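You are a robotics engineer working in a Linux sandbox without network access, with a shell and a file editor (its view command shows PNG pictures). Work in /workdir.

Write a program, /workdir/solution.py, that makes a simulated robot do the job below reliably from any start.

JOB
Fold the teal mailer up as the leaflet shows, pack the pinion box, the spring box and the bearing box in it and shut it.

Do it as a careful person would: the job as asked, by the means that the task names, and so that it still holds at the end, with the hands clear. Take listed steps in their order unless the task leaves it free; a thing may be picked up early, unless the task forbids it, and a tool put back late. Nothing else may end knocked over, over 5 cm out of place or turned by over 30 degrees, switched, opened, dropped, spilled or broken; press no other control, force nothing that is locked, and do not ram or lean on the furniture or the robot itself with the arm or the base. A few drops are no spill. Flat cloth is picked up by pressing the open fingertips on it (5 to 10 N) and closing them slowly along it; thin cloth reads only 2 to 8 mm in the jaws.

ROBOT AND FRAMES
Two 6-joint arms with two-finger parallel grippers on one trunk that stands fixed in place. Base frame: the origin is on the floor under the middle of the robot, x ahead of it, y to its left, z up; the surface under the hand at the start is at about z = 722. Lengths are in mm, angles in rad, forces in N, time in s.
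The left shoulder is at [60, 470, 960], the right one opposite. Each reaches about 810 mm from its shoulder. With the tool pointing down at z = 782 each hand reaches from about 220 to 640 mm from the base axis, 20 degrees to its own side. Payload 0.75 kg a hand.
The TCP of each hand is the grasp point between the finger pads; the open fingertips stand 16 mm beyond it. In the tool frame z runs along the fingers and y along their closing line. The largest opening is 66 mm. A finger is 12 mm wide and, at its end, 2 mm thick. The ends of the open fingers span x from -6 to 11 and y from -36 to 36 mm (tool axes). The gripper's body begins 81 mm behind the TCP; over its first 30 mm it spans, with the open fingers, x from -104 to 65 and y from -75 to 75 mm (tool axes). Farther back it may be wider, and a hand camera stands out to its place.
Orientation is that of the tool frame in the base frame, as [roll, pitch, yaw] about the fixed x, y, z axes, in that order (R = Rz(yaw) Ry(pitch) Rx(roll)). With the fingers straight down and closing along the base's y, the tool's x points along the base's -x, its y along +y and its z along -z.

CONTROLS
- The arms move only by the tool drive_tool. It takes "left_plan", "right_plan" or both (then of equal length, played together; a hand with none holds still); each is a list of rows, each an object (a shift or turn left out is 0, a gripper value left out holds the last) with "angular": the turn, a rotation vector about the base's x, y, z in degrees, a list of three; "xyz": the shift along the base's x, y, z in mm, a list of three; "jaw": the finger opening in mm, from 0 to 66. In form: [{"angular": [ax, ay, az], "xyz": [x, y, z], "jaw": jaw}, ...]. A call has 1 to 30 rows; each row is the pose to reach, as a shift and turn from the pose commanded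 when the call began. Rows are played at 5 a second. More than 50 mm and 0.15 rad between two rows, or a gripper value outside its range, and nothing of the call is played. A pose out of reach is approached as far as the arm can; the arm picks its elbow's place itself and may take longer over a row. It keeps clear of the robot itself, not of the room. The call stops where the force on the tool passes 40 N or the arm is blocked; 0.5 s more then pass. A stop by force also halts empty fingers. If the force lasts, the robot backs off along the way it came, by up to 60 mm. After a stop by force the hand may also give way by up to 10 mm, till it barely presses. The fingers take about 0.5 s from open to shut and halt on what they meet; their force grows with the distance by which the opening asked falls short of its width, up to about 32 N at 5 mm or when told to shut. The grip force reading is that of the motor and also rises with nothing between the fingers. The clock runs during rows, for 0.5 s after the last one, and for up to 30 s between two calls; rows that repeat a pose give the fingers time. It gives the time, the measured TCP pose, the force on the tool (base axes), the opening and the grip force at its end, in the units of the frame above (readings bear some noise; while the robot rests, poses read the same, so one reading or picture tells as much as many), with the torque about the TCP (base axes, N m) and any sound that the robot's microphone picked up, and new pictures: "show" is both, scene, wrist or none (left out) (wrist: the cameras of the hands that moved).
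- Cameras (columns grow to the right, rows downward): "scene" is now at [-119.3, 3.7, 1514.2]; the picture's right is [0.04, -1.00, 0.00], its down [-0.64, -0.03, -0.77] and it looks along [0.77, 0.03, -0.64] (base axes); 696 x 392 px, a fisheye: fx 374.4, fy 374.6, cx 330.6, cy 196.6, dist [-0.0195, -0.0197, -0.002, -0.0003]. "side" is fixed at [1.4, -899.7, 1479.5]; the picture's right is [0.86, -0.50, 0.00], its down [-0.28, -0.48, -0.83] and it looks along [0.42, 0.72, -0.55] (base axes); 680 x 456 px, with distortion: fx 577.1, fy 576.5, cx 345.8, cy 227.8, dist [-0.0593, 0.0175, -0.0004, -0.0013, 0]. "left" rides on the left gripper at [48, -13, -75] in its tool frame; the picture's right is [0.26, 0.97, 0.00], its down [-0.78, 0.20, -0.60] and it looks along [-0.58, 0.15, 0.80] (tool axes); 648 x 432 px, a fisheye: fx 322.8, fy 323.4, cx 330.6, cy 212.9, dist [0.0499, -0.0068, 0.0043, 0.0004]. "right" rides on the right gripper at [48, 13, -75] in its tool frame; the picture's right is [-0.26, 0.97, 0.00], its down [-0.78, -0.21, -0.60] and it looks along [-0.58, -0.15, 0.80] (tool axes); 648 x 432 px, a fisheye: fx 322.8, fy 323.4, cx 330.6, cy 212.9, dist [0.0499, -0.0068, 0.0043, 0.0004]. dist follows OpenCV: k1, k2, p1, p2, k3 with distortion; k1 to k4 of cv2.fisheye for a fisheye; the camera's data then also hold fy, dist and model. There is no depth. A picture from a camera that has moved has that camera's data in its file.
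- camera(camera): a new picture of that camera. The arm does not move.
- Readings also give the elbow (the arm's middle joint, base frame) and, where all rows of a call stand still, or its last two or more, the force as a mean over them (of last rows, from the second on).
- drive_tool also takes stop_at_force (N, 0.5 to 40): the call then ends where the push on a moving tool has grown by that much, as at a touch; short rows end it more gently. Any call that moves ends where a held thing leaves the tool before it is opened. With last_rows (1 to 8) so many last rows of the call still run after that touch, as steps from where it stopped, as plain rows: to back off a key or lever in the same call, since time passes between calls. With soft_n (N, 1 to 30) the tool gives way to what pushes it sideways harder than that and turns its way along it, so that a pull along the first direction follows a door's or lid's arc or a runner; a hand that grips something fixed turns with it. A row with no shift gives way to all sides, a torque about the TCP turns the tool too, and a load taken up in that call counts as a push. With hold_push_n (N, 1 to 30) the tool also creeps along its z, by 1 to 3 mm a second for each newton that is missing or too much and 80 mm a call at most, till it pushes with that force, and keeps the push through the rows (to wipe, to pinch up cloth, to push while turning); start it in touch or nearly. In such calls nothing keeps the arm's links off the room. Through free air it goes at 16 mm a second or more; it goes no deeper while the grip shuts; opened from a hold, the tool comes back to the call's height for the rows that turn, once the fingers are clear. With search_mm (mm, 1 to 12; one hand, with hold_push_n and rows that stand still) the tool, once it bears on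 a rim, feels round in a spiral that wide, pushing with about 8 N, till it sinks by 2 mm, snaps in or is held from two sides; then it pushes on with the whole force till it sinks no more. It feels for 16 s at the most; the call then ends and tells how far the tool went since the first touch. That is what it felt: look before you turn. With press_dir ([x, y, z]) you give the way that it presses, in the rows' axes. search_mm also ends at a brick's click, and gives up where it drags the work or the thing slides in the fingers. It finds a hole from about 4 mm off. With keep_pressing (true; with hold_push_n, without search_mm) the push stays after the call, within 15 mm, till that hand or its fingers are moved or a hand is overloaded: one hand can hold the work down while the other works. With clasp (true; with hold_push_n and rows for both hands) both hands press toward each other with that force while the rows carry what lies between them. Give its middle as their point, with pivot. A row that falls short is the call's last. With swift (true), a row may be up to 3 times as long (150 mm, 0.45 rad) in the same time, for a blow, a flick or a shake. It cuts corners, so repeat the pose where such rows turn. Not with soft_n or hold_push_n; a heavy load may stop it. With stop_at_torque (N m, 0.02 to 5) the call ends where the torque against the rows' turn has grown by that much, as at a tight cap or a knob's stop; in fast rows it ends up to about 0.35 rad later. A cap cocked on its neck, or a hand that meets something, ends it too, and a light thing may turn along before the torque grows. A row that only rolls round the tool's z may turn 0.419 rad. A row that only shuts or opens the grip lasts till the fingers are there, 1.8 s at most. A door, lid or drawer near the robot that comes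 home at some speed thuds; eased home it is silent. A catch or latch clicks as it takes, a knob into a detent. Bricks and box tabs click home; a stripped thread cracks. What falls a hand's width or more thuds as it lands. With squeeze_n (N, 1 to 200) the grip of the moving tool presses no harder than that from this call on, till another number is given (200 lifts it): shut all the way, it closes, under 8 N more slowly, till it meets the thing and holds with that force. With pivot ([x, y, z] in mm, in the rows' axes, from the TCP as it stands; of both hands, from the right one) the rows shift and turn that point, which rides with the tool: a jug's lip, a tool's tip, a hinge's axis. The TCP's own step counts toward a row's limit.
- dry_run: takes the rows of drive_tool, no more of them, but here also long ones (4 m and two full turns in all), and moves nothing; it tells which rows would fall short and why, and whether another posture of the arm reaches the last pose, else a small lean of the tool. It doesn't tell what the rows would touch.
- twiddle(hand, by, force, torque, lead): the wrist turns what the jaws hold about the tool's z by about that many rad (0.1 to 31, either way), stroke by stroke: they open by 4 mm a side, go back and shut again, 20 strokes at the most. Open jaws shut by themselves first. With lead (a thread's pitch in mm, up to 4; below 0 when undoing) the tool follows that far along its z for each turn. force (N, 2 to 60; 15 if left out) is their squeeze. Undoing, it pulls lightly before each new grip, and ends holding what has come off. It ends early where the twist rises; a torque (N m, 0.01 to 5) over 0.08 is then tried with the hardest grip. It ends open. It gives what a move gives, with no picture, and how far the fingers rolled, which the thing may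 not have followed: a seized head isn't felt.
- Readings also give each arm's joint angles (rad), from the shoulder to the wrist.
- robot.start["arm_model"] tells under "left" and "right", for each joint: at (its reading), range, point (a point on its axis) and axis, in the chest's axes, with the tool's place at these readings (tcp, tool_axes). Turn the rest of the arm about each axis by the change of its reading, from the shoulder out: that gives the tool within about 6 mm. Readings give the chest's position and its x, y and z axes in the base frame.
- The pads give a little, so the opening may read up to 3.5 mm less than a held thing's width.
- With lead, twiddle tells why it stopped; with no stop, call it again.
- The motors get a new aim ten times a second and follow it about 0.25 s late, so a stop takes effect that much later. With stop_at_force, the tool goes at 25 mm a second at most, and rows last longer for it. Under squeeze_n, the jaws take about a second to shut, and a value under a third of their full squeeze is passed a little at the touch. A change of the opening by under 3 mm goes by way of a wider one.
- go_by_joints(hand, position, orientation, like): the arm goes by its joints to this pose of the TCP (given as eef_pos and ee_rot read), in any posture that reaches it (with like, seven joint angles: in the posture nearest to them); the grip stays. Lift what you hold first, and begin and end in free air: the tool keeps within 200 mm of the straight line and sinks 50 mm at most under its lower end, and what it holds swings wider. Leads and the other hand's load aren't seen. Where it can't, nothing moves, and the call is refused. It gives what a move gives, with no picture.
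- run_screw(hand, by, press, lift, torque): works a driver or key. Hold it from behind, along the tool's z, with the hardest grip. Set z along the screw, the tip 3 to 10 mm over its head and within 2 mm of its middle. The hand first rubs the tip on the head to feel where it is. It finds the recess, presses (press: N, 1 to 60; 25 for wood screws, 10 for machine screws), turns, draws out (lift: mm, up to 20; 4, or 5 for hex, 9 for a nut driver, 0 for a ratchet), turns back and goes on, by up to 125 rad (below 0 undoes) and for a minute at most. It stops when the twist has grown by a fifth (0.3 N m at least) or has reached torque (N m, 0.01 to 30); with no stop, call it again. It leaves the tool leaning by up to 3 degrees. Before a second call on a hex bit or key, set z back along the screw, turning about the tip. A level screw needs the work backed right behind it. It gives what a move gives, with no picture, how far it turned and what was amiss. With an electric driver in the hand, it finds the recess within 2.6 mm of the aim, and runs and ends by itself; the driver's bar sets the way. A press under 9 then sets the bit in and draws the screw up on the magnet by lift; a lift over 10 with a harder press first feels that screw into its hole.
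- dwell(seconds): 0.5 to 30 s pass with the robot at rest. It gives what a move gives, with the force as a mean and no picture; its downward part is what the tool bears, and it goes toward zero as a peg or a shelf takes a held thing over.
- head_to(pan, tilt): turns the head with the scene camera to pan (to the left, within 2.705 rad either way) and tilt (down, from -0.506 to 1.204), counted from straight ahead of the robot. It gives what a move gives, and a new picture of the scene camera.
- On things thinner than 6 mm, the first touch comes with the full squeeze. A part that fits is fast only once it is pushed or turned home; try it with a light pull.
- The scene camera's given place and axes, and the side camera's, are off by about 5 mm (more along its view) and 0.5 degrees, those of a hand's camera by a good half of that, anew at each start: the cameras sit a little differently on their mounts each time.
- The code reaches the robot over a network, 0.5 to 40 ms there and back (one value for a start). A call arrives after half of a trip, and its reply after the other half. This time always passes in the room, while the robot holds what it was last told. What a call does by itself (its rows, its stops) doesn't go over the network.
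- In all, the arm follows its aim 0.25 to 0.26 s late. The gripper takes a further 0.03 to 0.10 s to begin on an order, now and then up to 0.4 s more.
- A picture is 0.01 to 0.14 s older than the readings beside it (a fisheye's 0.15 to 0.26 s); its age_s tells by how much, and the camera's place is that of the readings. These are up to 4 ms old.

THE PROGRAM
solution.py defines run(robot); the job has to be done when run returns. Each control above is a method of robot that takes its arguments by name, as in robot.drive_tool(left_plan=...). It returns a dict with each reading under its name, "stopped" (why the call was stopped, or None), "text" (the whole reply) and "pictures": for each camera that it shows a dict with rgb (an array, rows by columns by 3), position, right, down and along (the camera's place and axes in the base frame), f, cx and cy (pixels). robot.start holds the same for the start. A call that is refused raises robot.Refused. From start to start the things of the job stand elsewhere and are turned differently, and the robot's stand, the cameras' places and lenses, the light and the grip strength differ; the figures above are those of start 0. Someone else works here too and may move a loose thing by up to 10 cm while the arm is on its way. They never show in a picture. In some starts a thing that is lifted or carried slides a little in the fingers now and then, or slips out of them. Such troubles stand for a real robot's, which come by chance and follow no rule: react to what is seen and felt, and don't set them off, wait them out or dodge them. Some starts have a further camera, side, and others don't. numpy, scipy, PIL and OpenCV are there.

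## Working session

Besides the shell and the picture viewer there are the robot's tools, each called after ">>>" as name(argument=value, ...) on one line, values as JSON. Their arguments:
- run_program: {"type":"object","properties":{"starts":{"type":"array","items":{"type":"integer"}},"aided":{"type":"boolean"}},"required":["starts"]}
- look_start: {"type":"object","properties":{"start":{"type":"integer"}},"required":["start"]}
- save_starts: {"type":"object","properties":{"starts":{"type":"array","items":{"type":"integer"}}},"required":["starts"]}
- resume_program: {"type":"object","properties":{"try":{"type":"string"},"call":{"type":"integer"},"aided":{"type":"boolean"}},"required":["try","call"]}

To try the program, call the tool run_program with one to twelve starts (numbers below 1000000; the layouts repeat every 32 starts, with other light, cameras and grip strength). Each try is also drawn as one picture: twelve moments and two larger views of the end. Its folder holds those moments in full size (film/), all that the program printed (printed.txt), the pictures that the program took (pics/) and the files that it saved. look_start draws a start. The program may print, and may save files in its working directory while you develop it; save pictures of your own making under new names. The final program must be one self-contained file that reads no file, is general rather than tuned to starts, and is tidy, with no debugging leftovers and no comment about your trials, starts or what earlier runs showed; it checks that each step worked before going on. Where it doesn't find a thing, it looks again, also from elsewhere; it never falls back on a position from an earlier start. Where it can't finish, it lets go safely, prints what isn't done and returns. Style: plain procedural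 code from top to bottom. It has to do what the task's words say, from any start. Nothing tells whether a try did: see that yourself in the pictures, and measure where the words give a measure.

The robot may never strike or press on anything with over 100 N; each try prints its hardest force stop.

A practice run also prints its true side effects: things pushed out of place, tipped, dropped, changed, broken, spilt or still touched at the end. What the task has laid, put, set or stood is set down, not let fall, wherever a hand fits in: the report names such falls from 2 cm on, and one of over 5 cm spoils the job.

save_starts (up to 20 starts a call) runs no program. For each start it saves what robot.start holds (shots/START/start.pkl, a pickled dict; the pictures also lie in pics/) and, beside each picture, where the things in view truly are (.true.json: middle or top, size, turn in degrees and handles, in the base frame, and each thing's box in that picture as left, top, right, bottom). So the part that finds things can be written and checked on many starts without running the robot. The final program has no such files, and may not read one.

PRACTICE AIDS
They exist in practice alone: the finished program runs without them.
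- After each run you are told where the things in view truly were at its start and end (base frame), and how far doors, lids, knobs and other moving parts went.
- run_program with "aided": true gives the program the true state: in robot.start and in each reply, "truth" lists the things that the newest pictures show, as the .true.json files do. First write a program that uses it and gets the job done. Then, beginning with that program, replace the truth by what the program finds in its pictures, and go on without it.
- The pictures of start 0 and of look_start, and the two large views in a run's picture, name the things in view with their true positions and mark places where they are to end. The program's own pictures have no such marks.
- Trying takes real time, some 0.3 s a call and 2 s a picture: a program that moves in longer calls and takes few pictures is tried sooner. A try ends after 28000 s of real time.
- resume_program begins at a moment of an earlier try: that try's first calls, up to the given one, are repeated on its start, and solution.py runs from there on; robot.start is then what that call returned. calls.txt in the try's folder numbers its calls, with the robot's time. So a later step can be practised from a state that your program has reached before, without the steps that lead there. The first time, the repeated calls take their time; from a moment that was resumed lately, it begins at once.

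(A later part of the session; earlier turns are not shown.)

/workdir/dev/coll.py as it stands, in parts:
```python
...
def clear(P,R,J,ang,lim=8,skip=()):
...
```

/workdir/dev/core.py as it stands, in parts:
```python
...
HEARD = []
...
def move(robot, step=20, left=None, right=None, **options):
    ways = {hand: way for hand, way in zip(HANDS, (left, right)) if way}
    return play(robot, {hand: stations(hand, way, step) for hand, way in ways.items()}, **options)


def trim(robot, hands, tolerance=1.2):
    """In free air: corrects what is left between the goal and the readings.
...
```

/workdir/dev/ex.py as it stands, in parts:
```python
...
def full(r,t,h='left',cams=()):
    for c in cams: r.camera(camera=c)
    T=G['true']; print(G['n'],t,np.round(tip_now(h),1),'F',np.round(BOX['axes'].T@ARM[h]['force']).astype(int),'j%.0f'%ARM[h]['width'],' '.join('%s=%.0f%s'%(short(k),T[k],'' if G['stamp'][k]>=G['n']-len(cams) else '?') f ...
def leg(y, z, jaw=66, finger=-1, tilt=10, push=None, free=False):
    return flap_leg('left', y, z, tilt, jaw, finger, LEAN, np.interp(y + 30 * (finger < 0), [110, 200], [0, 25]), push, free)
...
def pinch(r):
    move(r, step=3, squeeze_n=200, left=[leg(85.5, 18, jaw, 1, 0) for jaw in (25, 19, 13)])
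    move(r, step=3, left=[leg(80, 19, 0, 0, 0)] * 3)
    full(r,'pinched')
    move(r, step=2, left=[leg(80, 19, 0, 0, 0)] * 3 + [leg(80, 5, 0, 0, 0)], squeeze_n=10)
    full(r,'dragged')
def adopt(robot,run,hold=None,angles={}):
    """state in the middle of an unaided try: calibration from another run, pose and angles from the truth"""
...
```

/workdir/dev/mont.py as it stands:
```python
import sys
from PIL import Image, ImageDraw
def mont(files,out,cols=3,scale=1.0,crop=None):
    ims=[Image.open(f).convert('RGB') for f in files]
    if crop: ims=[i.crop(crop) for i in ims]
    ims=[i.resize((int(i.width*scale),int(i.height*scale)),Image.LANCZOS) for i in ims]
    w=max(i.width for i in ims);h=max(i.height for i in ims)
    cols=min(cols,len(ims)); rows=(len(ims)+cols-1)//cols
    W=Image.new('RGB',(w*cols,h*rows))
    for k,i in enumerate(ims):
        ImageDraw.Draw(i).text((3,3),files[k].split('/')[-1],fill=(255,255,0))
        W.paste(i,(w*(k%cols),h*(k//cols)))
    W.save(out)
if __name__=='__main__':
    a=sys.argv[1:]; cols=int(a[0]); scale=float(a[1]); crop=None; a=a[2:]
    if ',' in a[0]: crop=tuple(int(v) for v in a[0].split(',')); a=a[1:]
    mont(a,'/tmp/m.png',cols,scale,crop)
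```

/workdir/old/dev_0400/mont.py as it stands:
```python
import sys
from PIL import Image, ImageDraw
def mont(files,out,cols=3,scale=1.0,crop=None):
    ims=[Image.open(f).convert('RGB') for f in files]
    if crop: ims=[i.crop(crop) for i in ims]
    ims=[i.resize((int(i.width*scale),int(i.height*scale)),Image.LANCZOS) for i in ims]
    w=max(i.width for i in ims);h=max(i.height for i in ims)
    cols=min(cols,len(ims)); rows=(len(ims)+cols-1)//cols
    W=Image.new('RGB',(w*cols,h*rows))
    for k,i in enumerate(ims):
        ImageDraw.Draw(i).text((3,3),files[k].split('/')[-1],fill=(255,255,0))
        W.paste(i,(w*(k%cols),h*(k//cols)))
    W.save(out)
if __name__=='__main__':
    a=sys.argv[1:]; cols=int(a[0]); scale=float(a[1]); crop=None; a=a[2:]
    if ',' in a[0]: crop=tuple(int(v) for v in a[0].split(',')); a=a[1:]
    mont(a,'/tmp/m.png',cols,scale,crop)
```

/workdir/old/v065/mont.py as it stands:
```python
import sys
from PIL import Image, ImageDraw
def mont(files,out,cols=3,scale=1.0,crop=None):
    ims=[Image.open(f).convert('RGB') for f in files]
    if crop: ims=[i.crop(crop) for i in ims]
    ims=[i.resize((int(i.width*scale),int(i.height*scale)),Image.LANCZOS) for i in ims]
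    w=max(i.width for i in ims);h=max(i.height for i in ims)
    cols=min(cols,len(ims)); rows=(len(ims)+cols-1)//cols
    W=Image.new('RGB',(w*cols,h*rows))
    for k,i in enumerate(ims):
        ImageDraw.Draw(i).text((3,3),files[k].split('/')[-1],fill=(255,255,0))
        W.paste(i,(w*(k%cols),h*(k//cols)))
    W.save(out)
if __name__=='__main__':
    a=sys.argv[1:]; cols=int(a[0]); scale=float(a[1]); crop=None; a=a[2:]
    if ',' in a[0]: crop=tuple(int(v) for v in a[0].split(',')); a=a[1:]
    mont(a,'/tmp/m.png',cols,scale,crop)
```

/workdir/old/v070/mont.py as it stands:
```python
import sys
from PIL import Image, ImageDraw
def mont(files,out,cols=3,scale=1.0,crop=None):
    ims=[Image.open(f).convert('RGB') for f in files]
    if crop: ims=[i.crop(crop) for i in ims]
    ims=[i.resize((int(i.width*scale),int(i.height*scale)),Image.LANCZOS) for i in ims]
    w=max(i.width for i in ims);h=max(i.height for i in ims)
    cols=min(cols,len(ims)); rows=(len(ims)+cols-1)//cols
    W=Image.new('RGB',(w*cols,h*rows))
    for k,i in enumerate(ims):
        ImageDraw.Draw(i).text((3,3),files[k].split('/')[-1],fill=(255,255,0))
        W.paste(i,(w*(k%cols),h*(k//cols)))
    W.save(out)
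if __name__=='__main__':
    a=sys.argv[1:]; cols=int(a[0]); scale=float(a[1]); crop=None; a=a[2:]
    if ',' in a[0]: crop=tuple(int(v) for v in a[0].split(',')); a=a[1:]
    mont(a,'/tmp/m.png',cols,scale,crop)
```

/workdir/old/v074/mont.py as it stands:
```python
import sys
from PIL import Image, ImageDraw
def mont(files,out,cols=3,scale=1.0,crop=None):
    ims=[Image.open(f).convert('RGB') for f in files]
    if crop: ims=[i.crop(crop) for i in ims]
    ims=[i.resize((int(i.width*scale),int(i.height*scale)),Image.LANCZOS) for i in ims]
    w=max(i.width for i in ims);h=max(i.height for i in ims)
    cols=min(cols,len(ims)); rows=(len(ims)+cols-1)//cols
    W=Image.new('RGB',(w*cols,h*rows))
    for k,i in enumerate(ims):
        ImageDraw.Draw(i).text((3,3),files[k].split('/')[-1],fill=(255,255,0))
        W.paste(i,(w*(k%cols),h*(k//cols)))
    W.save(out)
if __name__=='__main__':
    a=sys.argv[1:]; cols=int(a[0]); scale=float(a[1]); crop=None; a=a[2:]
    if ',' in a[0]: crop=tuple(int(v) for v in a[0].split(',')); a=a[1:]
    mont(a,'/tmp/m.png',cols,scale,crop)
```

```bash
cd /workdir && for d in runs/086_start*; do echo $d; grep -E "upright|die|down|pinched \[|dragged|seated|squared" $d/log.txt | grep -v wing | cut -c1-130 | head -9; done | head -130
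```

```text
runs/086_start0
   233 front squared [-54  20  44] F [-9 11  5] j0 front=93 LO=46 LT=36 box(1,1,0)
   235 back squared [ 63  21 203] F [ 11 -11   2] j0 back=93 box(1,1,0)
   243 upright [-12  97  80] F [-4  6  3] j66 LO=85 LT=46 box(1,1,0)
   244 die [-12  72  64] F [-9 11 12] j33 LT=71 LI=25 box(1,1,0)
   255 front squared [-54  22  42] F [-6 10  4] j0 LO=49 box(0,-0,1)
   257 back squared [ 61  21 199] F [ 11 -12   1] j0 lid=-1 box(0,-0,1)
   265 upright [-12  99  80] F [-5  7  1] j66 LO=84 LT=46 box(1,1,1)
   266 die [-12  73  65] F [-9 12 15] j33 LT=72 LI=24 box(1,1,1)
   277 front squared [-54  21  43] F [-7  8  4] j0 LO=50 box(0,0,-0)
runs/086_start16
   278 front squared [-54  20  44] F [-9  7  4] j0 front=93 LO=46 LT=33 box(0,-1,0)
   280 back squared [ 63  19 200] F [12 -8  0] j0 back=93 box(0,-1,0)
   289 upright [-11  97  80] F [-6  6  2] j66 LO=88 LT=42 box(0,-1,0)
   290 die [-11  72  59] F [-6  7  5] j33 LT=79 LI=27 box(0,-1,0)
   291 down [-11  70  20] F [-5  5  6] j31 LT=99 LI=54 box(0,-1,0)
   293 pinched [-10  81  22] F [ 5 -4  0] j8 LT=70 LI=110 box(0,-2,0)
   294 dragged [-8 81 13] F [-5  3 16] j9 LT=81 LI=100 box(0,-2,0)
   299 seated [-14  79  65] F [ 0  0 18] j0 LT=94 LI=85 box(0,-2,0)
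   381 upright [-12 -96  78] F [ 8 -6  3] j66 RO=86 RT=45 box(0,2,0)
runs/086_start18
   247 front squared [-53  20  46] F [-8 10  5] j0 front=93 LO=46 LT=27 box(-0,0,0)
   249 back squared [ 62  20 201] F [ 11 -11   2] j0 back=93 lid=-2 box(-0,0,0)
   257 upright [-9 94 77] F [-6  8  2] j66 LBE=90 LO=90 LT=38 LI=22 box(-0,-0,0)
   258 die [-9 71 56] F [-5  8  5] j34 LT=72 LI=36 box(-0,-0,0)
   259 down [-7 70 16] F [-2  4  4] j32 LT=95 LI=60 box(-0,-0,0)
   261 pinched [-7 81 18] F [ 7 -7 -5] j8 LT=69 LI=111 box(-0,-1,0)
   262 dragged [-5 81  8] F [-1  2 12] j9 LT=81 LI=99 box(-0,-1,0)
   267 seated [-14  80  65] F [-3  1 16] j0 LT=89 LI=90 box(-0,-1,0)
   349 upright [-13 -95  78] F [ 9 -7  2] j66 RO=85 RT=46 box(0,2,-0)
runs/086_start20
   245 front squared [-54  19  44] F [-11   7   8] j0 front=93 LO=45 box(-2,-2,-0)
   247 back squared [ 62  20 201] F [11 -6  0] j0 back=93 box(-2,-2,-0)
   254 upright [-9 95 79] F [-4  5  2] j66 LBE=89 LO=89 LT=33 LI=24 box(-2,-2,-1)
   255 die [-9 71 58] F [-6  5  3] j33 LT=69 LI=38 box(-2,-2,-1)
   256 down [-9 69 18] F [-1  2  5] j31 LT=99 LI=55 box(-2,-2,-1)
   258 pinched [-9 79 20] F [ 7 -5 -7] j8 LT=69 LI=111 box(-2,-3,-1)
   259 dragged [-8 79 10] F [-6  4 12] j9 LT=81 LI=100 box(-2,-3,0)
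   265 seated [-15  79  64] F [-2  2 18] j0 LFE=90 LT=90 LI=89 box(-2,-3,0)
   345 upright [-13 -97  80] F [ 9 -6  1] j66 RBE=89 RO=84 RT=46 box(4,3,0)
runs/086_start25
   247 front squared [-53  21  46] F [-10   7   7] j0 front=93 LO=45 LT=30 box(0,-1,0)
   249 back squared [ 63  22 200] F [ 7 -4 -1] j0 back=93 box(0,-1,0)
   257 upright [-12  94  79] F [-6  5  2] j66 LFE=89 LO=89 LT=39 box(0,0,-0)
   258 die [-12  71  58] F [-5  6  4] j33 LT=77 LI=30 box(0,0,-0)
   259 down [-10  69  19] F [-3  3  5] j35 LT=98 LI=54 box(0,0,-0)
   261 pinched [-10  81  21] F [ 7 -4 -3] j9 LT=70 LI=110 box(0,0,-0)
   262 dragged [-9 80 12] F [-5  7 19] j9 LT=81 LI=99 box(0,0,-0)
   266 seated [-13  77  65] F [ 0 -1 13] j0 LT=94 LI=85 box(0,0,-0)
   355 upright [-13 -97  80] F [ 7 -5  2] j66 RO=86 RT=44 box(0,1,0)
runs/086_start26
   274 front squared [-54  20  45] F [-9  9  4] j0 front=93 LO=46 LT=33 box(1,0,-1)
   276 back squared [ 63  20 202] F [ 11 -10   2] j0 back=93 box(1,0,-1)
   284 upright [-12  98  79] F [-4  8  2] j66 LO=87 LT=40 box(1,-0,-1)
   285 die [-12  72  59] F [-4  7  5] j33 LT=76 LI=28 box(1,-0,-1)
   286 down [-12  68  21] F [-4  5  5] j32 LO=90 LT=99 LI=53 box(1,-0,-1)
   288 pinched [-12  80  22] F [ 4 -6 -3] j8 LT=71 LI=109 box(1,-0,-1)
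   289 dragged [-10  79  13] F [-6  6 15] j9 LT=81 LI=99 box(1,-0,-1)
   295 seated [-14  79  65] F [-2  0 20] j0 front=89 LT=94 LI=85 box(1,-0,-1)
   383 upright [-12 -98  81] F [ 7 -6  2] j66 RO=82 RT=47 box(-0,1,-1)
runs/086_start27
   268 front squared [-54  21  43] F [-9 10  6] j0 front=93 LO=46 LT=29 box(1,-0,-0)
   270 back squared [ 61  22 199] F [ 11 -11   0] j0 front=83 back=93 box(1,-0,-0)
   280 upright [-9 94 78] F [-6  7  2] j66 LO=89 LT=38 LI=22 box(2,-0,-0)
   281 die [-8 69 59] F [-5  7  5] j34 LT=67 LI=37 box(2,-0,-0)
   282 down [-8 70 20] F [-3  6  6] j31 LT=90 LI=64 box(2,-0,-0)
   286 pinched [-14  80  16] F [ 8 -8 -1] j8 LT=69 LI=111 box(2,-1,-0)
   287 dragged [-13  80  10] F [-7  6 16] j9 LT=80 LI=100 box(2,-1,-0)
   294 seated [-13  80  65] F [ 0 -2 18] j0 LT=84 LI=95 box(2,-1,-0)
   384 upright [-13 -96  82] F [ 7 -5  3] j66 RO=84 RT=45 box(-1,1,-0)
runs/086_start28
   273 front squared [-54  21  44] F [-10   9   5] j0 front=93 LO=45 LT=28 box(-0,-1,-1)
   275 back squared [ 63  21 202] F [11 -9  2] j0 back=93 box(-0,-1,-1)
   284 upright [-12  97  80] F [-6  5  2] j66 front=90 LFE=89 LO=87 LT=36 LI=22 box(-1,-0,-1)
   285 die [-11  71  60] F [-4  6  3] j33 LT=69 LI=36 box(-1,-0,-1)
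   287 down [-11  69  18] F [1 0 4] j31 LT=98 LI=57 box(-1,-0,-1)
   289 pinched [-11  80  19] F [ 2 -3 -5] j8 LT=69 LI=111 box(-1,-0,-1)
   290 dragged [-9 79 13] F [-9  9 21] j9 LO=90 LT=81 LI=100 box(-1,-0,-1)
   294 seated [-11  77  65] F [ 0  0 15] j0 LT=94 LI=85 box(-1,-0,-1)
   370 upright [-11 -95  79] F [ 7 -6  2] j66 RO=87 RT=44 box(1,2,-1)
runs/086_start3
   241 front squared [-55  19  43] F [-11  10   5] j0 front=93 LO=46 LT=35 box(1,0,-0)
   243 back squared [ 64  19 201] F [ 11 -10   2] j0 back=93 box(1,0,-0)
   251 upright [-9 99 79] F [-6  6  2] j66 LFE=89 LO=85 LT=45 box(1,0,-0)
   252 die [-9 75 59] F [-5  6  4] j33 LT=83 LI=25 box(1,0,-0)
   253 down [-8 70 22] F [-1  2  6] j31 LO=90 LT=98 LI=55 box(1,0,-0)
   255 pinched [-8 80 22] F [ 5 -5  0] j8 LT=71 LI=109 box(1,0,-0)
   256 dragged [-6 80 13] F [-6  6 14] j9 LT=81 LI=99 box(1,0,-0)
   261 seated [-12  77  65] F [ 3 -2 16] j0 LT=94 LI=85 box(1,0,-0)
   343 upright [-11 -95  80] F [ 8 -5  2] j66 RO=87 RT=42 box(-0,1,-1)
runs/086_start30
   268 front squared [-54  21  45] F [-8  5  5] j0 front=93 LO=46 box(-0,-1,-0)
   270 back squared [ 61  19 202] F [ 9 -6  1] j0 back=93 box(-0,-1,-0)
   277 upright [-11  96  78] F [-5  5  3] j66 LBE=89 LO=88 LT=35 LI=25 box(1,-1,-1)
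   278 die [-11  71  58] F [-4  4  5] j33 LT=67 LI=39 box(1,-1,-1)
   279 down [-10  70  18] F [-4  5  7] j31 LT=99 LI=55 box(1,-1,-1)
   281 pinched [-9 81 21] F [ 4 -2 -7] j8 LT=70 LI=110 box(1,-1,-1)
   282 dragged [-8 81 10] F [-6  5 15] j9 LT=82 LI=98 box(1,-1,-1)
   287 seated [-14  79  64] F [-3  2 19] j0 LT=94 LI=85 box(1,-1,-1)
   373 upright [-13 -97  79] F [ 6 -6  2] j66 RO=85 RT=48 box(1,1,-1)
runs/086_start7
   267 front squared [-54  20  45] F [-7  7  4] j0 front=93 LO=46 LT=26 box(1,0,0)
   269 back squared [ 59  21 200] F [ 11 -10   1] j0 front=89 back=93 lid=-1 box(1,0,0)
   277 upright [-8 95 80] F [-6  7  2] j66 LO=89 LT=33 LI=26 box(1,1,0)
   278 die [-9 71 59] F [-5  7  4] j34 LT=62 LI=43 box(1,1,0)
   279 down [-8 69 20] F [-5  7  5] j34 LT=98 LI=52 box(1,1,0)
   281 pinched [-7 81 21] F [ 5 -5 -3] j8 LT=70 LI=111 box(1,-0,0)
   282 dragged [-5 81 12] F [-4  7 14] j9 LT=82 LI=99 box(1,-0,0)
   287 seated [-13  79  65] F [-2  3 14] j0 LT=94 LI=86 box(1,-0,0)
   364 upright [-12 -97  80] F [ 8 -7  2] j66 RO=84 RT=48 box(-1,1,0)
runs/086_start9
   268 front squared [-54  18  45] F [-6  7  3] j0 front=92 LO=46 box(1,1,-0)
   270 back squared [ 62  21 197] F [ 10 -10   0] j0 back=93 box(1,1,-0)
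   277 upright [-10  96  79] F [-6  6  2] j66 LBE=89 LO=89 LT=34 LI=22 box(1,1,-0)
   278 die [-10  71  59] F [-4  6  5] j34 LT=67 LI=36 box(1,1,-0)
   279 down [-9 71 19] F [-3  5  4] j30 LT=99 LI=55 box(1,1,-0)
   281 pinched [-9 78 20] F [ 4 -5 -4] j17 LT=78 LI=92 box(1,1,-0)
   282 dragged [-7 77 15] F [-6  7 17] j18  box(1,1,-0)
   284 pinched [-11  82  16] F [ 5 -5 -2] j8 LT=70 LI=111 box(1,1,-0)
   285 dragged [-10  82  11] F [-7  8 16] j9 LT=81 LI=99 box(1,1,-0)
```

```bash
cd /workdir && cat > solution.py <<'EOF'
import sys; sys.path.insert(0,'/workdir/dev')
from ex import *
def run(robot):
    r=adopt(robot,'088_start111/m0')
    full(r,'down')
    for sq,push in ((10,0),(16,8),(22,16),(28,20)):
        HEARD.clear()
        move(r, step=3, squeeze_n=200, left=[leg(85.5, 18, jaw, 1, 0) for jaw in (25, 19, 13)])
        move(r, step=3, left=[leg(80, 19, 0, 0, 0)] * 3)
        full(r,'pinched',cams=('left',))
        try:
            move(r, step=2, left=[leg(80, 19, 0, 0, 0)] * 3 + [leg(80, 5, 0, 0, 0, -push*Z)], squeeze_n=sq)
        except Trouble as t: print('T',t)
        full(r,'dragged %d'%sq,cams=('left',))
        print(HEARD, r.last.get('left_grasp_force'))
        if any('click' in s for s in HEARD): break
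    move(r, step=8, left=[leg(80, 24, 30, 0, 0)] * 2 + [leg(80, 80, 30, 0, 0)], squeeze_n=200)
    full(r,'released',cams=('left','scene'))
EOF
```

```text
(no output)
```

>>> resume_program(try="087_start111", call=296, aided=true)

```text
start 111: the program ran to its end; ended at 509 s after 27 calls; force stops 1, the hardest at 41 N; side effects: none; picture: runs/090_start111/film.png
truly, at the start (base frame, mm): teal mailer middle [332.0, 115.0, 723.0], turned -97.0 degrees; pinion box middle [371.0, -190.0, 734.0], turned -85.0 degrees; teal mailer inside top [336.0, 115.0, 725.0], turned -97.0 degrees; spring box middle [451.0, -183.0, 734.0], turned -85.0 degrees; bearing box middle [529.0, -176.0, 734.0], turned -85.0 degrees; order tray middle [451.0, -183.0, 728.0], turned -85.0 degrees; teal mailer back wall middle [414.0, 106.0, 723.0], turned to -0.0 degrees (shut 90.0, open 0.0); teal mailer front wall middle [251.0, 125.0, 723.0], turned to 0.0 degrees (shut 90.0, open 0.0); green club t-shirt middle [367.0, -394.0, 748.0], its own corners (two of the hem, then the upper outer ends) [[473.0, -445.0, 724.0], [379.0, -350.0, 724.0], [376.0, -381.0, 728.0], [411.0, -483.0, 723.0]], the middle of its top edge [301.0, -378.0, 726.0], 22% lying open; teal mailer right outer wall middle [319.0, 2.0, 723.0], turned to -0.0 degrees (shut 90.0, open 0.0); teal mailer left outer wall middle [346.0, 228.0, 723.0], turned to -0.0 degrees (shut 90.0, open 0.0); teal mailer right back ear middle [400.0, 4.0, 723.0], turned to 0.0 degrees (shut 90.0, open 0.0); teal mailer right front ear middle [240.0, 23.0, 723.0], turned to -0.0 degrees (shut 90.0, open 0.0); teal mailer left back ear middle [424.0, 207.0, 723.0], turned to 0.0 degrees (shut 90.0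, open 0.0); teal mailer left front ear middle [264.0, 226.0, 723.0], turned to -0.0 degrees (shut 90.0, open 0.0); teal mailer right wall top middle [315.0, -32.0, 723.0], turned to -0.0 degrees (shut 90.0, open 0.0)
truly, at the end (base frame, mm): teal mailer middle [399.0, 85.0, 723.0], turned -89.0 degrees; pinion box middle [371.0, -190.0, 734.0], turned -85.0 degrees; teal mailer inside top [403.0, 85.0, 725.0], turned -89.0 degrees; spring box middle [451.0, -183.0, 734.0], turned -85.0 degrees; bearing box middle [529.0, -176.0, 734.0], turned -85.0 degrees; teal mailer left wall top middle [397.0, 165.0, 786.0], turned to 71.7 degrees (shut 90.0, open 0.0); teal mailer left inner wall middle [397.0, 161.0, 757.0], turned to 107.3 degrees (shut 90.0, open 0.0); teal mailer left front ear middle [367.0, 164.0, 754.0], turned to 89.5 degrees (shut 90.0, open 0.0); teal mailer right outer wall middle [401.0, -29.0, 724.0], turned to 0.3 degrees (shut 90.0, open 0.0); teal mailer left outer wall middle [397.0, 168.0, 754.0], turned to 89.8 degrees (shut 90.0, open 0.0); teal mailer back wall middle [451.0, 86.0, 754.0], turned to 89.0 degrees (shut 90.0, open 0.0); teal mailer right back ear middle [465.0, -13.0, 752.0], turned to -31.4 degrees (shut 90.0, open 0.0); teal mailer left back ear middle [427.0, 166.0, 753.0], turned to 89.5 degrees (shut 90.0, open 0.0); teal mailer front wall middle [346.0, 84.0, 754.0], turned to 86.8 degrees (shut 90.0, open 0.0); teal mailer left lid wing middle [455.0, 180.0, 834.0], turned to 0.2 degrees (shut 90.0, open 0.0); teal mailer right front ear middle [336.0, -15.0, 752.0], turned to -32.9 degrees (shut 90.0, open 0.0)
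truly, parts that move: teal mailer back wall turns from 90 (shut) to 0 (open) degrees: -0 at the start, -0 to 91.3 on the way, 89 at the end; teal mailer front wall turns from 90 (shut) to 0 (open) degrees: 0 at the start, 0 to 89.4 on the way, 86.8 at the end; teal mailer right outer wall turns from 90 (shut) to 0 (open) degrees: -0 at the start, -0 to 1.2 on the way, 0.3 at the end; teal mailer left outer wall turns from 90 (shut) to 0 (open) degrees: -0 at the start, -0 to 90.3 on the way, 89.8 at the end; teal mailer right back ear turns from 90 (shut) to 0 (open) degrees: 0 at the start, -31.4 to 0 on the way, -31.4 at the end; teal mailer right front ear turns from 90 (shut) to 0 (open) degrees: -0 at the start, -32.9 to -0 on the way, -32.9 at the end; teal mailer left back ear turns from 90 (shut) to 0 (open) degrees: 0 at the start, 0 to 89.6 on the way, 89.5 at the end; teal mailer left front ear turns from 90 (shut) to 0 (open) degrees: -0 at the start, -0 to 89.8 on the way, 89.5 at the end
3 down [-7.5 71.2 22.2] F [-3  6  8] j29 front=89 back=91 LFE=89 LBE=89? LO=88 LT=70 LI=81
   NOTE 4 stopped in row 5 (left hand): the held thing left the tool; the commanded pose is now the measured one
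7 pinched [-12.8  81.1  16.3] F [ 6 -7 -1] j8 front=88 back=91 LFE=90 LBE=89? LO=90 LT=69 LI=111
9 dragged 10 [-11.   79.6  14.6] F [-11  11  24] j8 front=88 back=91 LFE=90 LBE=89? LO=90 LT=69 LI=111
[] None
12 pinched [-12.3  81.2  16.6] F [ 4 -6  0] j8 front=88 back=91 LFE=90 LBE=89? LO=90 LT=67 LI=113
14 dragged 16 [-10.   80.7  11.6] F [-7  8 25] j9 front=88 back=91 LFE=90 LBE=89? LO=90 LT=73 LI=107
[] None
17 pinched [-12.5  83.1  16.5] F [ 6 -6 -1] j8 front=88 back=90 LFE=90 LBE=89? LO=90 LT=66 LI=114
19 dragged 22 [-12.   82.5  10.5] F [-10  10  36] j9 front=88 back=90 LFE=90 LBE=89? LO=90 LT=73 LI=107
[] None
22 pinched [-12.6  82.1  17.3] F [ 6 -8 -1] j8 front=87 back=89 LFE=90 LBE=90 LO=90 LT=72 LI=108
   NOTE 23 stopped in row 10 (left hand): the force on the tool passed its limit at 41 N (the readings are from after the stop); the commanded pose is now the measured one
T stopped in row 10 (left hand): the force on the tool passed its limit at 41 N (the readings are from after the stop); the commanded pose is now the measured one
24 dragged 28 [-12.2  82.4  16.1] F [0 1 2] j8 front=87 back=89 LFE=90 LBE=90 LO=90 LT=73 LI=108
[] None
27 released [-13.6  81.   76.4] F [ 0  2 -7] j30 front=87 back=89 LFE=90 LBE=90 LO=90 LT=72 LI=107
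```

```bash
cd /workdir && ls runs/090_start111/pics | grep png; grep -n "heard" runs/090_start111/texts.txt | head; python3 dev/mont.py 2 1.0 runs/090_start111/pics/*left.png
```

```text
342_left.png
343_scene.png
344_right.png
348_left.png
350_left.png
353_left.png
355_left.png
358_left.png
360_left.png
363_left.png
366_left.png
368_left.png
369_scene.png
```

View /workdir/runs/090_start111/film.png

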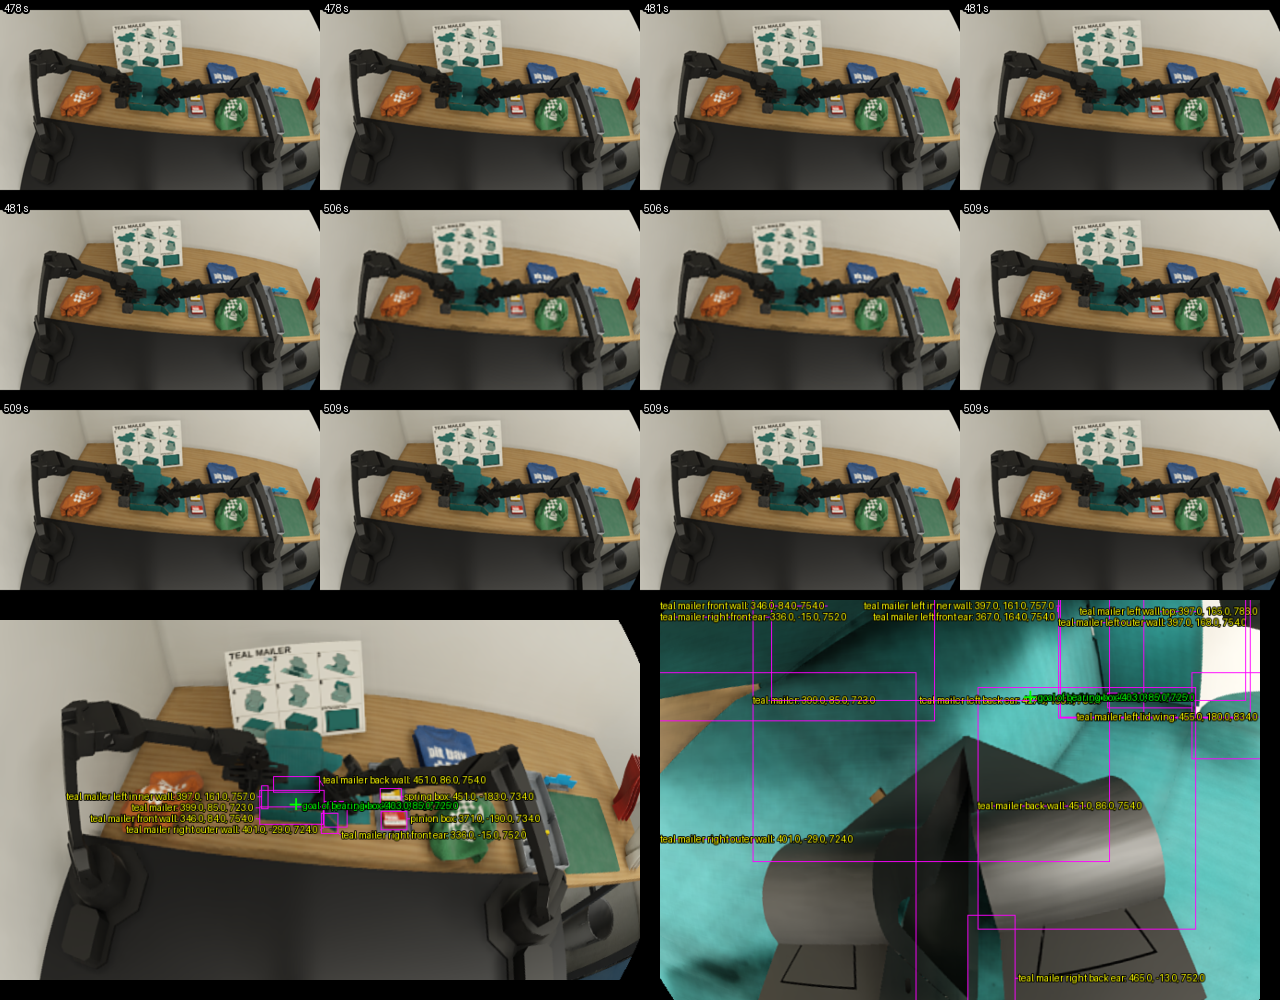

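```bash
cd /workdir && python3 dev/mont.py 2 1.0 runs/090_start111/pics/{342,350,360,368}_left.png
```

```text
(no output)
```

View /tmp/m.png

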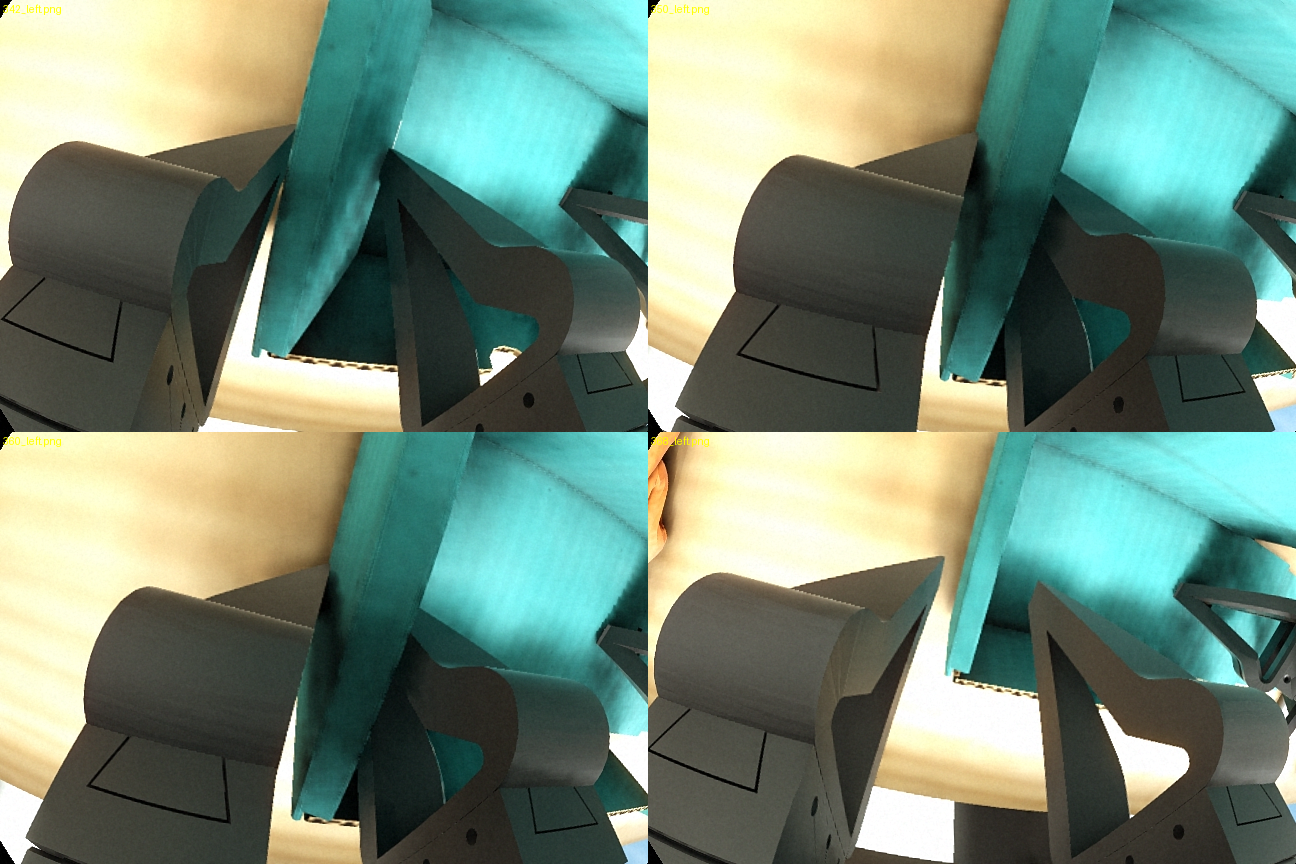

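```bash
cd /workdir && ls runs/087_start111 | head -20; cat > solution.py <<'EOF'
import sys; sys.path.insert(0,'/workdir/dev')
from ex import *
def run(robot):
    r=adopt(robot,'088_start111/m0')
    full(r,'down')
    for sq,push in ((10,0),(14,4),(17,8)):
        HEARD.clear()
        move(r, step=3, squeeze_n=200, left=[leg(85.5, 18, jaw, 1, 0) for jaw in (25, 19, 13)])
        move(r, step=3, left=[leg(80, 19, 0, 0, 0)] * 3)
        full(r,'pinched',cams=('left',))
        try:
            move(r, step=2, left=[leg(80, 19, 0, 0, 0)] * 3 + [leg(80, 5, 0, 0, 0, -push*Z)], squeeze_n=sq)
        except Trouble as t: print('T',t)
        full(r,'dragged %d'%sq,cams=('left',))
        print(HEARD)
        if any('click' in s for s in HEARD): break
    move(r, step=8, left=[leg(80, 12, 9, 0, 0),leg(80, 14, 30, 0, 0)] + [leg(80, 24, 30, 0, 0)] + [leg(80, 80, 30, 0, 0)], squeeze_n=200)
    full(r,'released',cams=('left','scene'))
    move(r, step=8, left=[leg(78.5, 72, 0, 0, 0)])
    trim(r, ["left"])
    for f in (9,14,19,24):
        move(r, step=3, left=[leg(78.5, 64, 0, 0, 0, -f * Z)] * 2)
        full(r,'seated %d'%f,cams=('left','scene')); print(HEARD)
    move(r, step=20, left=[leg(80, 95, 30, 0, 0), leg(110, 150, 30, 0, 0)])
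    full(r,'end',cams=('left','scene'))
EOF
```

```text
calls.txt
film
film.png
pics
printed.txt
solution.py
```

>>> resume_program(try="087_start111", call=296, aided=true)

```text
start 111: the program ran to its end; ended at 515 s after 44 calls; force stops 0; side effects: none; picture: runs/091_start111/film.png
truly, at the start (base frame, mm): teal mailer middle [332.0, 115.0, 723.0], turned -97.0 degrees; pinion box middle [371.0, -190.0, 734.0], turned -85.0 degrees; teal mailer inside top [336.0, 115.0, 725.0], turned -97.0 degrees; spring box middle [451.0, -183.0, 734.0], turned -85.0 degrees; bearing box middle [529.0, -176.0, 734.0], turned -85.0 degrees; order tray middle [451.0, -183.0, 728.0], turned -85.0 degrees; teal mailer back wall middle [414.0, 106.0, 723.0], turned to -0.0 degrees (shut 90.0, open 0.0); teal mailer front wall middle [251.0, 125.0, 723.0], turned to 0.0 degrees (shut 90.0, open 0.0); green club t-shirt middle [367.0, -394.0, 748.0], its own corners (two of the hem, then the upper outer ends) [[473.0, -445.0, 724.0], [379.0, -350.0, 724.0], [376.0, -381.0, 728.0], [411.0, -483.0, 723.0]], the middle of its top edge [301.0, -378.0, 726.0], 22% lying open; teal mailer right outer wall middle [319.0, 2.0, 723.0], turned to -0.0 degrees (shut 90.0, open 0.0); teal mailer left outer wall middle [346.0, 228.0, 723.0], turned to -0.0 degrees (shut 90.0, open 0.0); teal mailer right back ear middle [400.0, 4.0, 723.0], turned to 0.0 degrees (shut 90.0, open 0.0); teal mailer right front ear middle [240.0, 23.0, 723.0], turned to -0.0 degrees (shut 90.0, open 0.0); teal mailer left back ear middle [424.0, 207.0, 723.0], turned to 0.0 degrees (shut 90.0, open 0.0); teal mailer left front ear middle [264.0, 226.0, 723.0], turned to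 -0.0 degrees (shut 90.0, open 0.0); teal mailer right wall top middle [315.0, -32.0, 723.0], turned to -0.0 degrees (shut 90.0, open 0.0)
truly, at the end (base frame, mm): teal mailer middle [401.0, 77.0, 723.0], turned -87.0 degrees; pinion box middle [371.0, -190.0, 734.0], turned -85.0 degrees; teal mailer inside top [405.0, 77.0, 725.0], turned -87.0 degrees; spring box middle [451.0, -183.0, 734.0], turned -85.0 degrees; bearing box middle [529.0, -176.0, 734.0], turned -85.0 degrees; teal mailer right outer wall middle [407.0, -37.0, 724.0], turned to 0.2 degrees (shut 90.0, open 0.0); teal mailer front wall middle [348.0, 74.0, 754.0], turned to 87.5 degrees (shut 90.0, open 0.0); teal mailer back wall middle [453.0, 79.0, 754.0], turned to 89.9 degrees (shut 90.0, open 0.0); teal mailer right back ear middle [470.0, -19.0, 753.0], turned to -31.3 degrees (shut 90.0, open 0.0); teal mailer right front ear middle [341.0, -26.0, 752.0], turned to -32.9 degrees (shut 90.0, open 0.0); teal mailer left lid wing middle [452.0, 174.0, 834.0], turned to 0.2 degrees (shut 90.0, open 0.0); teal mailer right wall top middle [409.0, -71.0, 724.0], turned to 0.2 degrees (shut 90.0, open 0.0); teal mailer left inner wall middle [396.0, 169.0, 786.0], turned to 75.7 degrees (shut 90.0, open 0.0); teal mailer left wall top middle [395.0, 197.0, 775.0], turned to 38.2 degrees (shut 90.0, open 0.0); teal mailer lid middle [457.0, 79.0, 834.0], turned to -5.2 degrees (shut 90.0, open 0.0); teal mailer right lid wing middle [466.0, -14.0, 834.0], turned to -9.1 degrees (shut 90.0, open 0.0)
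truly, parts that move: teal mailer back wall turns from 90 (shut) to 0 (open) degrees: -0 at the start, -0 to 91.3 on the way, 89.9 at the end; teal mailer front wall turns from 90 (shut) to 0 (open) degrees: 0 at the start, 0 to 89.4 on the way, 87.5 at the end; teal mailer right outer wall turns from 90 (shut) to 0 (open) degrees: -0 at the start, -0 to 4.5 on the way, 0.2 at the end; teal mailer left outer wall turns from 90 (shut) to 0 (open) degrees: -0 at the start, -0 to 90.5 on the way, 54.5 at the end; teal mailer right back ear turns from 90 (shut) to 0 (open) degrees: 0 at the start, -31.4 to 0 on the way, -31.3 at the end; teal mailer right front ear turns from 90 (shut) to 0 (open) degrees: -0 at the start, -32.9 to -0 on the way, -32.9 at the end; teal mailer left back ear turns from 90 (shut) to 0 (open) degrees: 0 at the start, 0 to 89.8 on the way, 88.5 at the end; teal mailer left front ear turns from 90 (shut) to 0 (open) degrees: -0 at the start, -0 to 90.1 on the way, 84.9 at the end
3 down [-7.5 71.2 22.2] F [-3  6  8] j29 front=89 back=91 LFE=89 LBE=89? LO=88 LT=70 LI=81
   NOTE 4 stopped in row 5 (left hand): the held thing left the tool; the commanded pose is now the measured one
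7 pinched [-13.   81.6  16.7] F [ 5 -6 -1] j8 front=88 back=91 LFE=90 LBE=89? LO=90 LT=70 LI=111
9 dragged 10 [-10.2  79.1  10.1] F [-5  6 14] j9 front=88 back=91 LFE=90 LBE=89? LO=90 LT=72 LI=108
[]
12 pinched [-12.4  81.5  15.8] F [ 7 -8  0] j8 front=88 back=91 LFE=90 LBE=89? LO=90 LT=69 LI=111
14 dragged 14 [-11.3  81.6  13. ] F [-10  10  25] j9 front=88 back=91 LFE=90 LBE=89? LO=90 LT=72 LI=108
[]
17 pinched [-13.8  80.4  17. ] F [ 6 -8 -1] j8 front=88 back=90 LFE=90 LBE=89? LO=90 LT=67 LI=113
19 dragged 17 [-12.4  80.2  11.9] F [-11   9  28] j9 front=88 back=90 LFE=90 LBE=90 LO=90 LT=72 LI=109
[]
22 released [-12.8  84.3  76.1] F [ 0  1 -6] j30 front=88 back=90 LFE=89 LBE=89 LO=85 LT=40 LI=67
   NOTE 29 stopped in row 3 (left hand): the held thing left the tool; the commanded pose is now the measured one
32 seated 9 [-13.3  77.7  64.8] F [ 4 -5  8] j0 front=88 back=89 LFE=85 LBE=88 LO=55 LT=38 LI=81
[]
35 seated 14 [-13.   78.2  64.5] F [ 1 -1 12] j0 front=88 back=89 LFE=85 LBE=88 LO=55 LT=38 LI=81
[]
38 seated 19 [-13.1  78.   64.3] F [-1 -2 18] j0 front=88 back=89 LFE=85 LBE=88 LO=55 LT=38 LI=82
[]
41 seated 24 [-13.   78.1  64.2] F [ 2 -5 21] j0 front=88 back=89 LFE=85 LBE=88 LO=54 LT=38 LI=82
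[]
44 end [ -9.9 110.  152.7] F [ 6 -7 -2] j30 front=88 back=90 LFE=85? LBE=88? LO=54? LT=38 LI=76
```

```bash
cd /workdir && ls runs/087_start111/pics | grep png | tail -32 | tr '\n' ' '; echo; sed -n 225,297p runs/087_start111/calls.txt | tr '\n' ';' | cut -c1-2500
```

```text
236_right.png 244_scene.png 245_left.png 260_scene.png 261_left.png 265_scene.png 266_right.png 284_scene.png 285_left.png 296_scene.png 297_left.png 309_scene.png 310_left.png 318_scene.png 319_left.png 341_scene.png 342_left.png 344_scene.png 345_left.png 347_scene.png 348_left.png 350_scene.png 351_left.png 358_scene.png 359_left.png 360_right.png 362_scene.png 363_left.png 365_scene.png 366_left.png 368_scene.png 369_left.png 
225 303.0 s drive_tool;226 304.4 s drive_tool;227 306.2 s drive_tool;228 307.9 s drive_tool;229 309.7 s drive_tool;230 311.4 s drive_tool;231 313.3 s drive_tool;232 315.1 s drive_tool;233 318.4 s drive_tool;234 319.4 s dwell;235 319.5 s camera;236 319.6 s camera;237 323.6 s drive_tool;238 324.5 s drive_tool;239 325.5 s dwell;240 325.6 s camera;241 325.7 s camera;242 327.1 s drive_tool;243 327.8 s drive_tool;244 329.2 s drive_tool;245 336.3 s drive_tool;246 343.3 s drive_tool;247 345.3 s drive_tool;248 346.1 s drive_tool;249 346.9 s drive_tool;250 350.8 s drive_tool;251 352.4 s drive_tool;252 364.9 s dwell;253 372.1 s drive_tool;254 378.6 s drive_tool;255 381.0 s drive_tool;256 382.0 s dwell;257 382.0 s camera;258 382.1 s camera;259 388.0 s drive_tool;260 388.8 s drive_tool;261 389.6 s drive_tool;262 390.4 s drive_tool;263 393.7 s drive_tool;264 395.3 s drive_tool;265 407.8 s dwell;266 413.8 s drive_tool;267 414.8 s dwell;268 414.8 s camera;269 414.9 s camera;270 422.5 s drive_tool;271 427.4 s drive_tool;272 428.2 s drive_tool;273 430.9 s drive_tool;274 433.7 s drive_tool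;275 435.8 s drive_tool;276 439.5 s drive_tool;277 446.0 s drive_tool;278 451.4 s drive_tool;279 452.4 s dwell;280 452.4 s camera;281 452.6 s camera;282 455.6 s drive_tool;283 457.1 s drive_tool;284 461.1 s drive_tool;285 462.6 s drive_tool;286 464.0 s drive_tool;287 466.3 s drive_tool;288 467.4 s dwell;289 467.4 s camera;290 467.5 s camera;291 472.3 s drive_tool;292 473.0 s drive_tool;293 473.8 s drive_tool;294 475.9 s drive_tool;295 477.7 s drive_tool;296 480.4 s drive_tool;297 481.8 s drive_tool;
```

```bash
cd /workdir && ls runs/087_start110/pics | grep png | sed -n 30,60p | tr '\n' ' '; python3 dev/mont.py 2 1.0 runs/087_start111/pics/{297,310,319,342}_left.png
```

```text
099_left.png 100_right.png 103_scene.png 104_left.png 115_scene.png 116_left.png 119_scene.png 120_right.png 125_scene.png 126_left.png 136_scene.png 137_left.png 158_scene.png 159_left.png 160_right.png 163_scene.png 164_left.png 172_scene.png 173_left.png 174_right.png 177_scene.png 178_left.png 190_scene.png 191_left.png 194_scene.png 195_right.png 201_scene.png 202_left.png 214_scene.png 215_left.png 219_scene.png 
```

View /tmp/m.png

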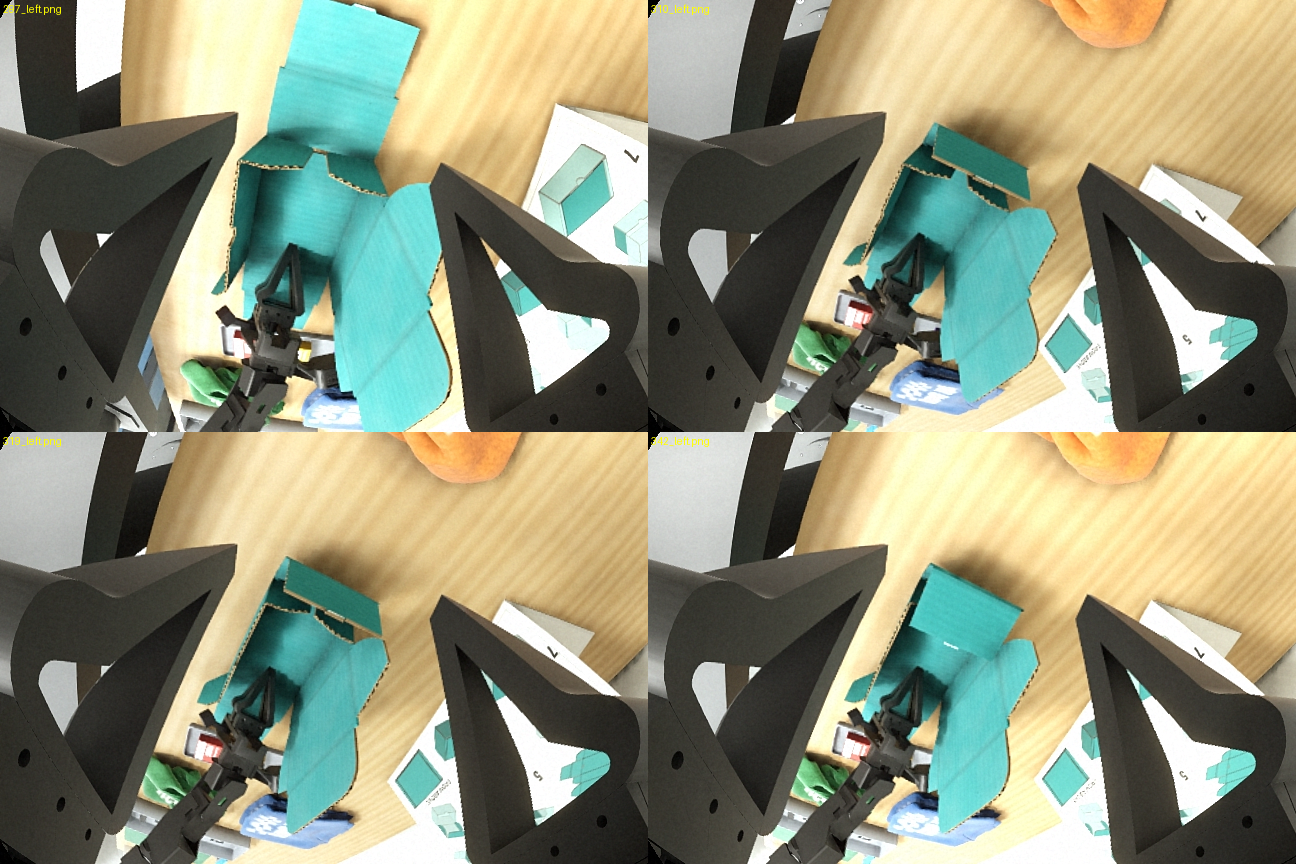

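```bash
cd /workdir && cat > solution.py <<'EOF'
import sys; sys.path.insert(0,'/workdir/dev')
from ex import *
def run(robot):
    r=adopt(robot,'088_start111/m0')
    full(r,'down')
    pinch(r); print(HEARD)
    move(r, step=5, squeeze_n=200, left=[leg(86, 18, 22, 1, 0), leg(86.5, 40, 24, 1, 10), leg(87, 56, 23, 1, 30)])
    full(r,'up',cams=('left',))
    for z,j,t in ((50,22,25),(44,21,18),(38,21,10),(32,22,4),(24,24,0)):
        move(r, step=4, left=[leg(87,z,j,1,t)])
        full(r,'z%d'%z,cams=('left',))
    pinch(r); print(HEARD)
    move(r, step=8, left=[leg(80, 24, 30, 0, 0)] * 2 + [leg(80, 80, 30, 0, 0)], squeeze_n=200)
    full(r,'released',cams=('left','scene'))
EOF
```

```text
(no output)
```

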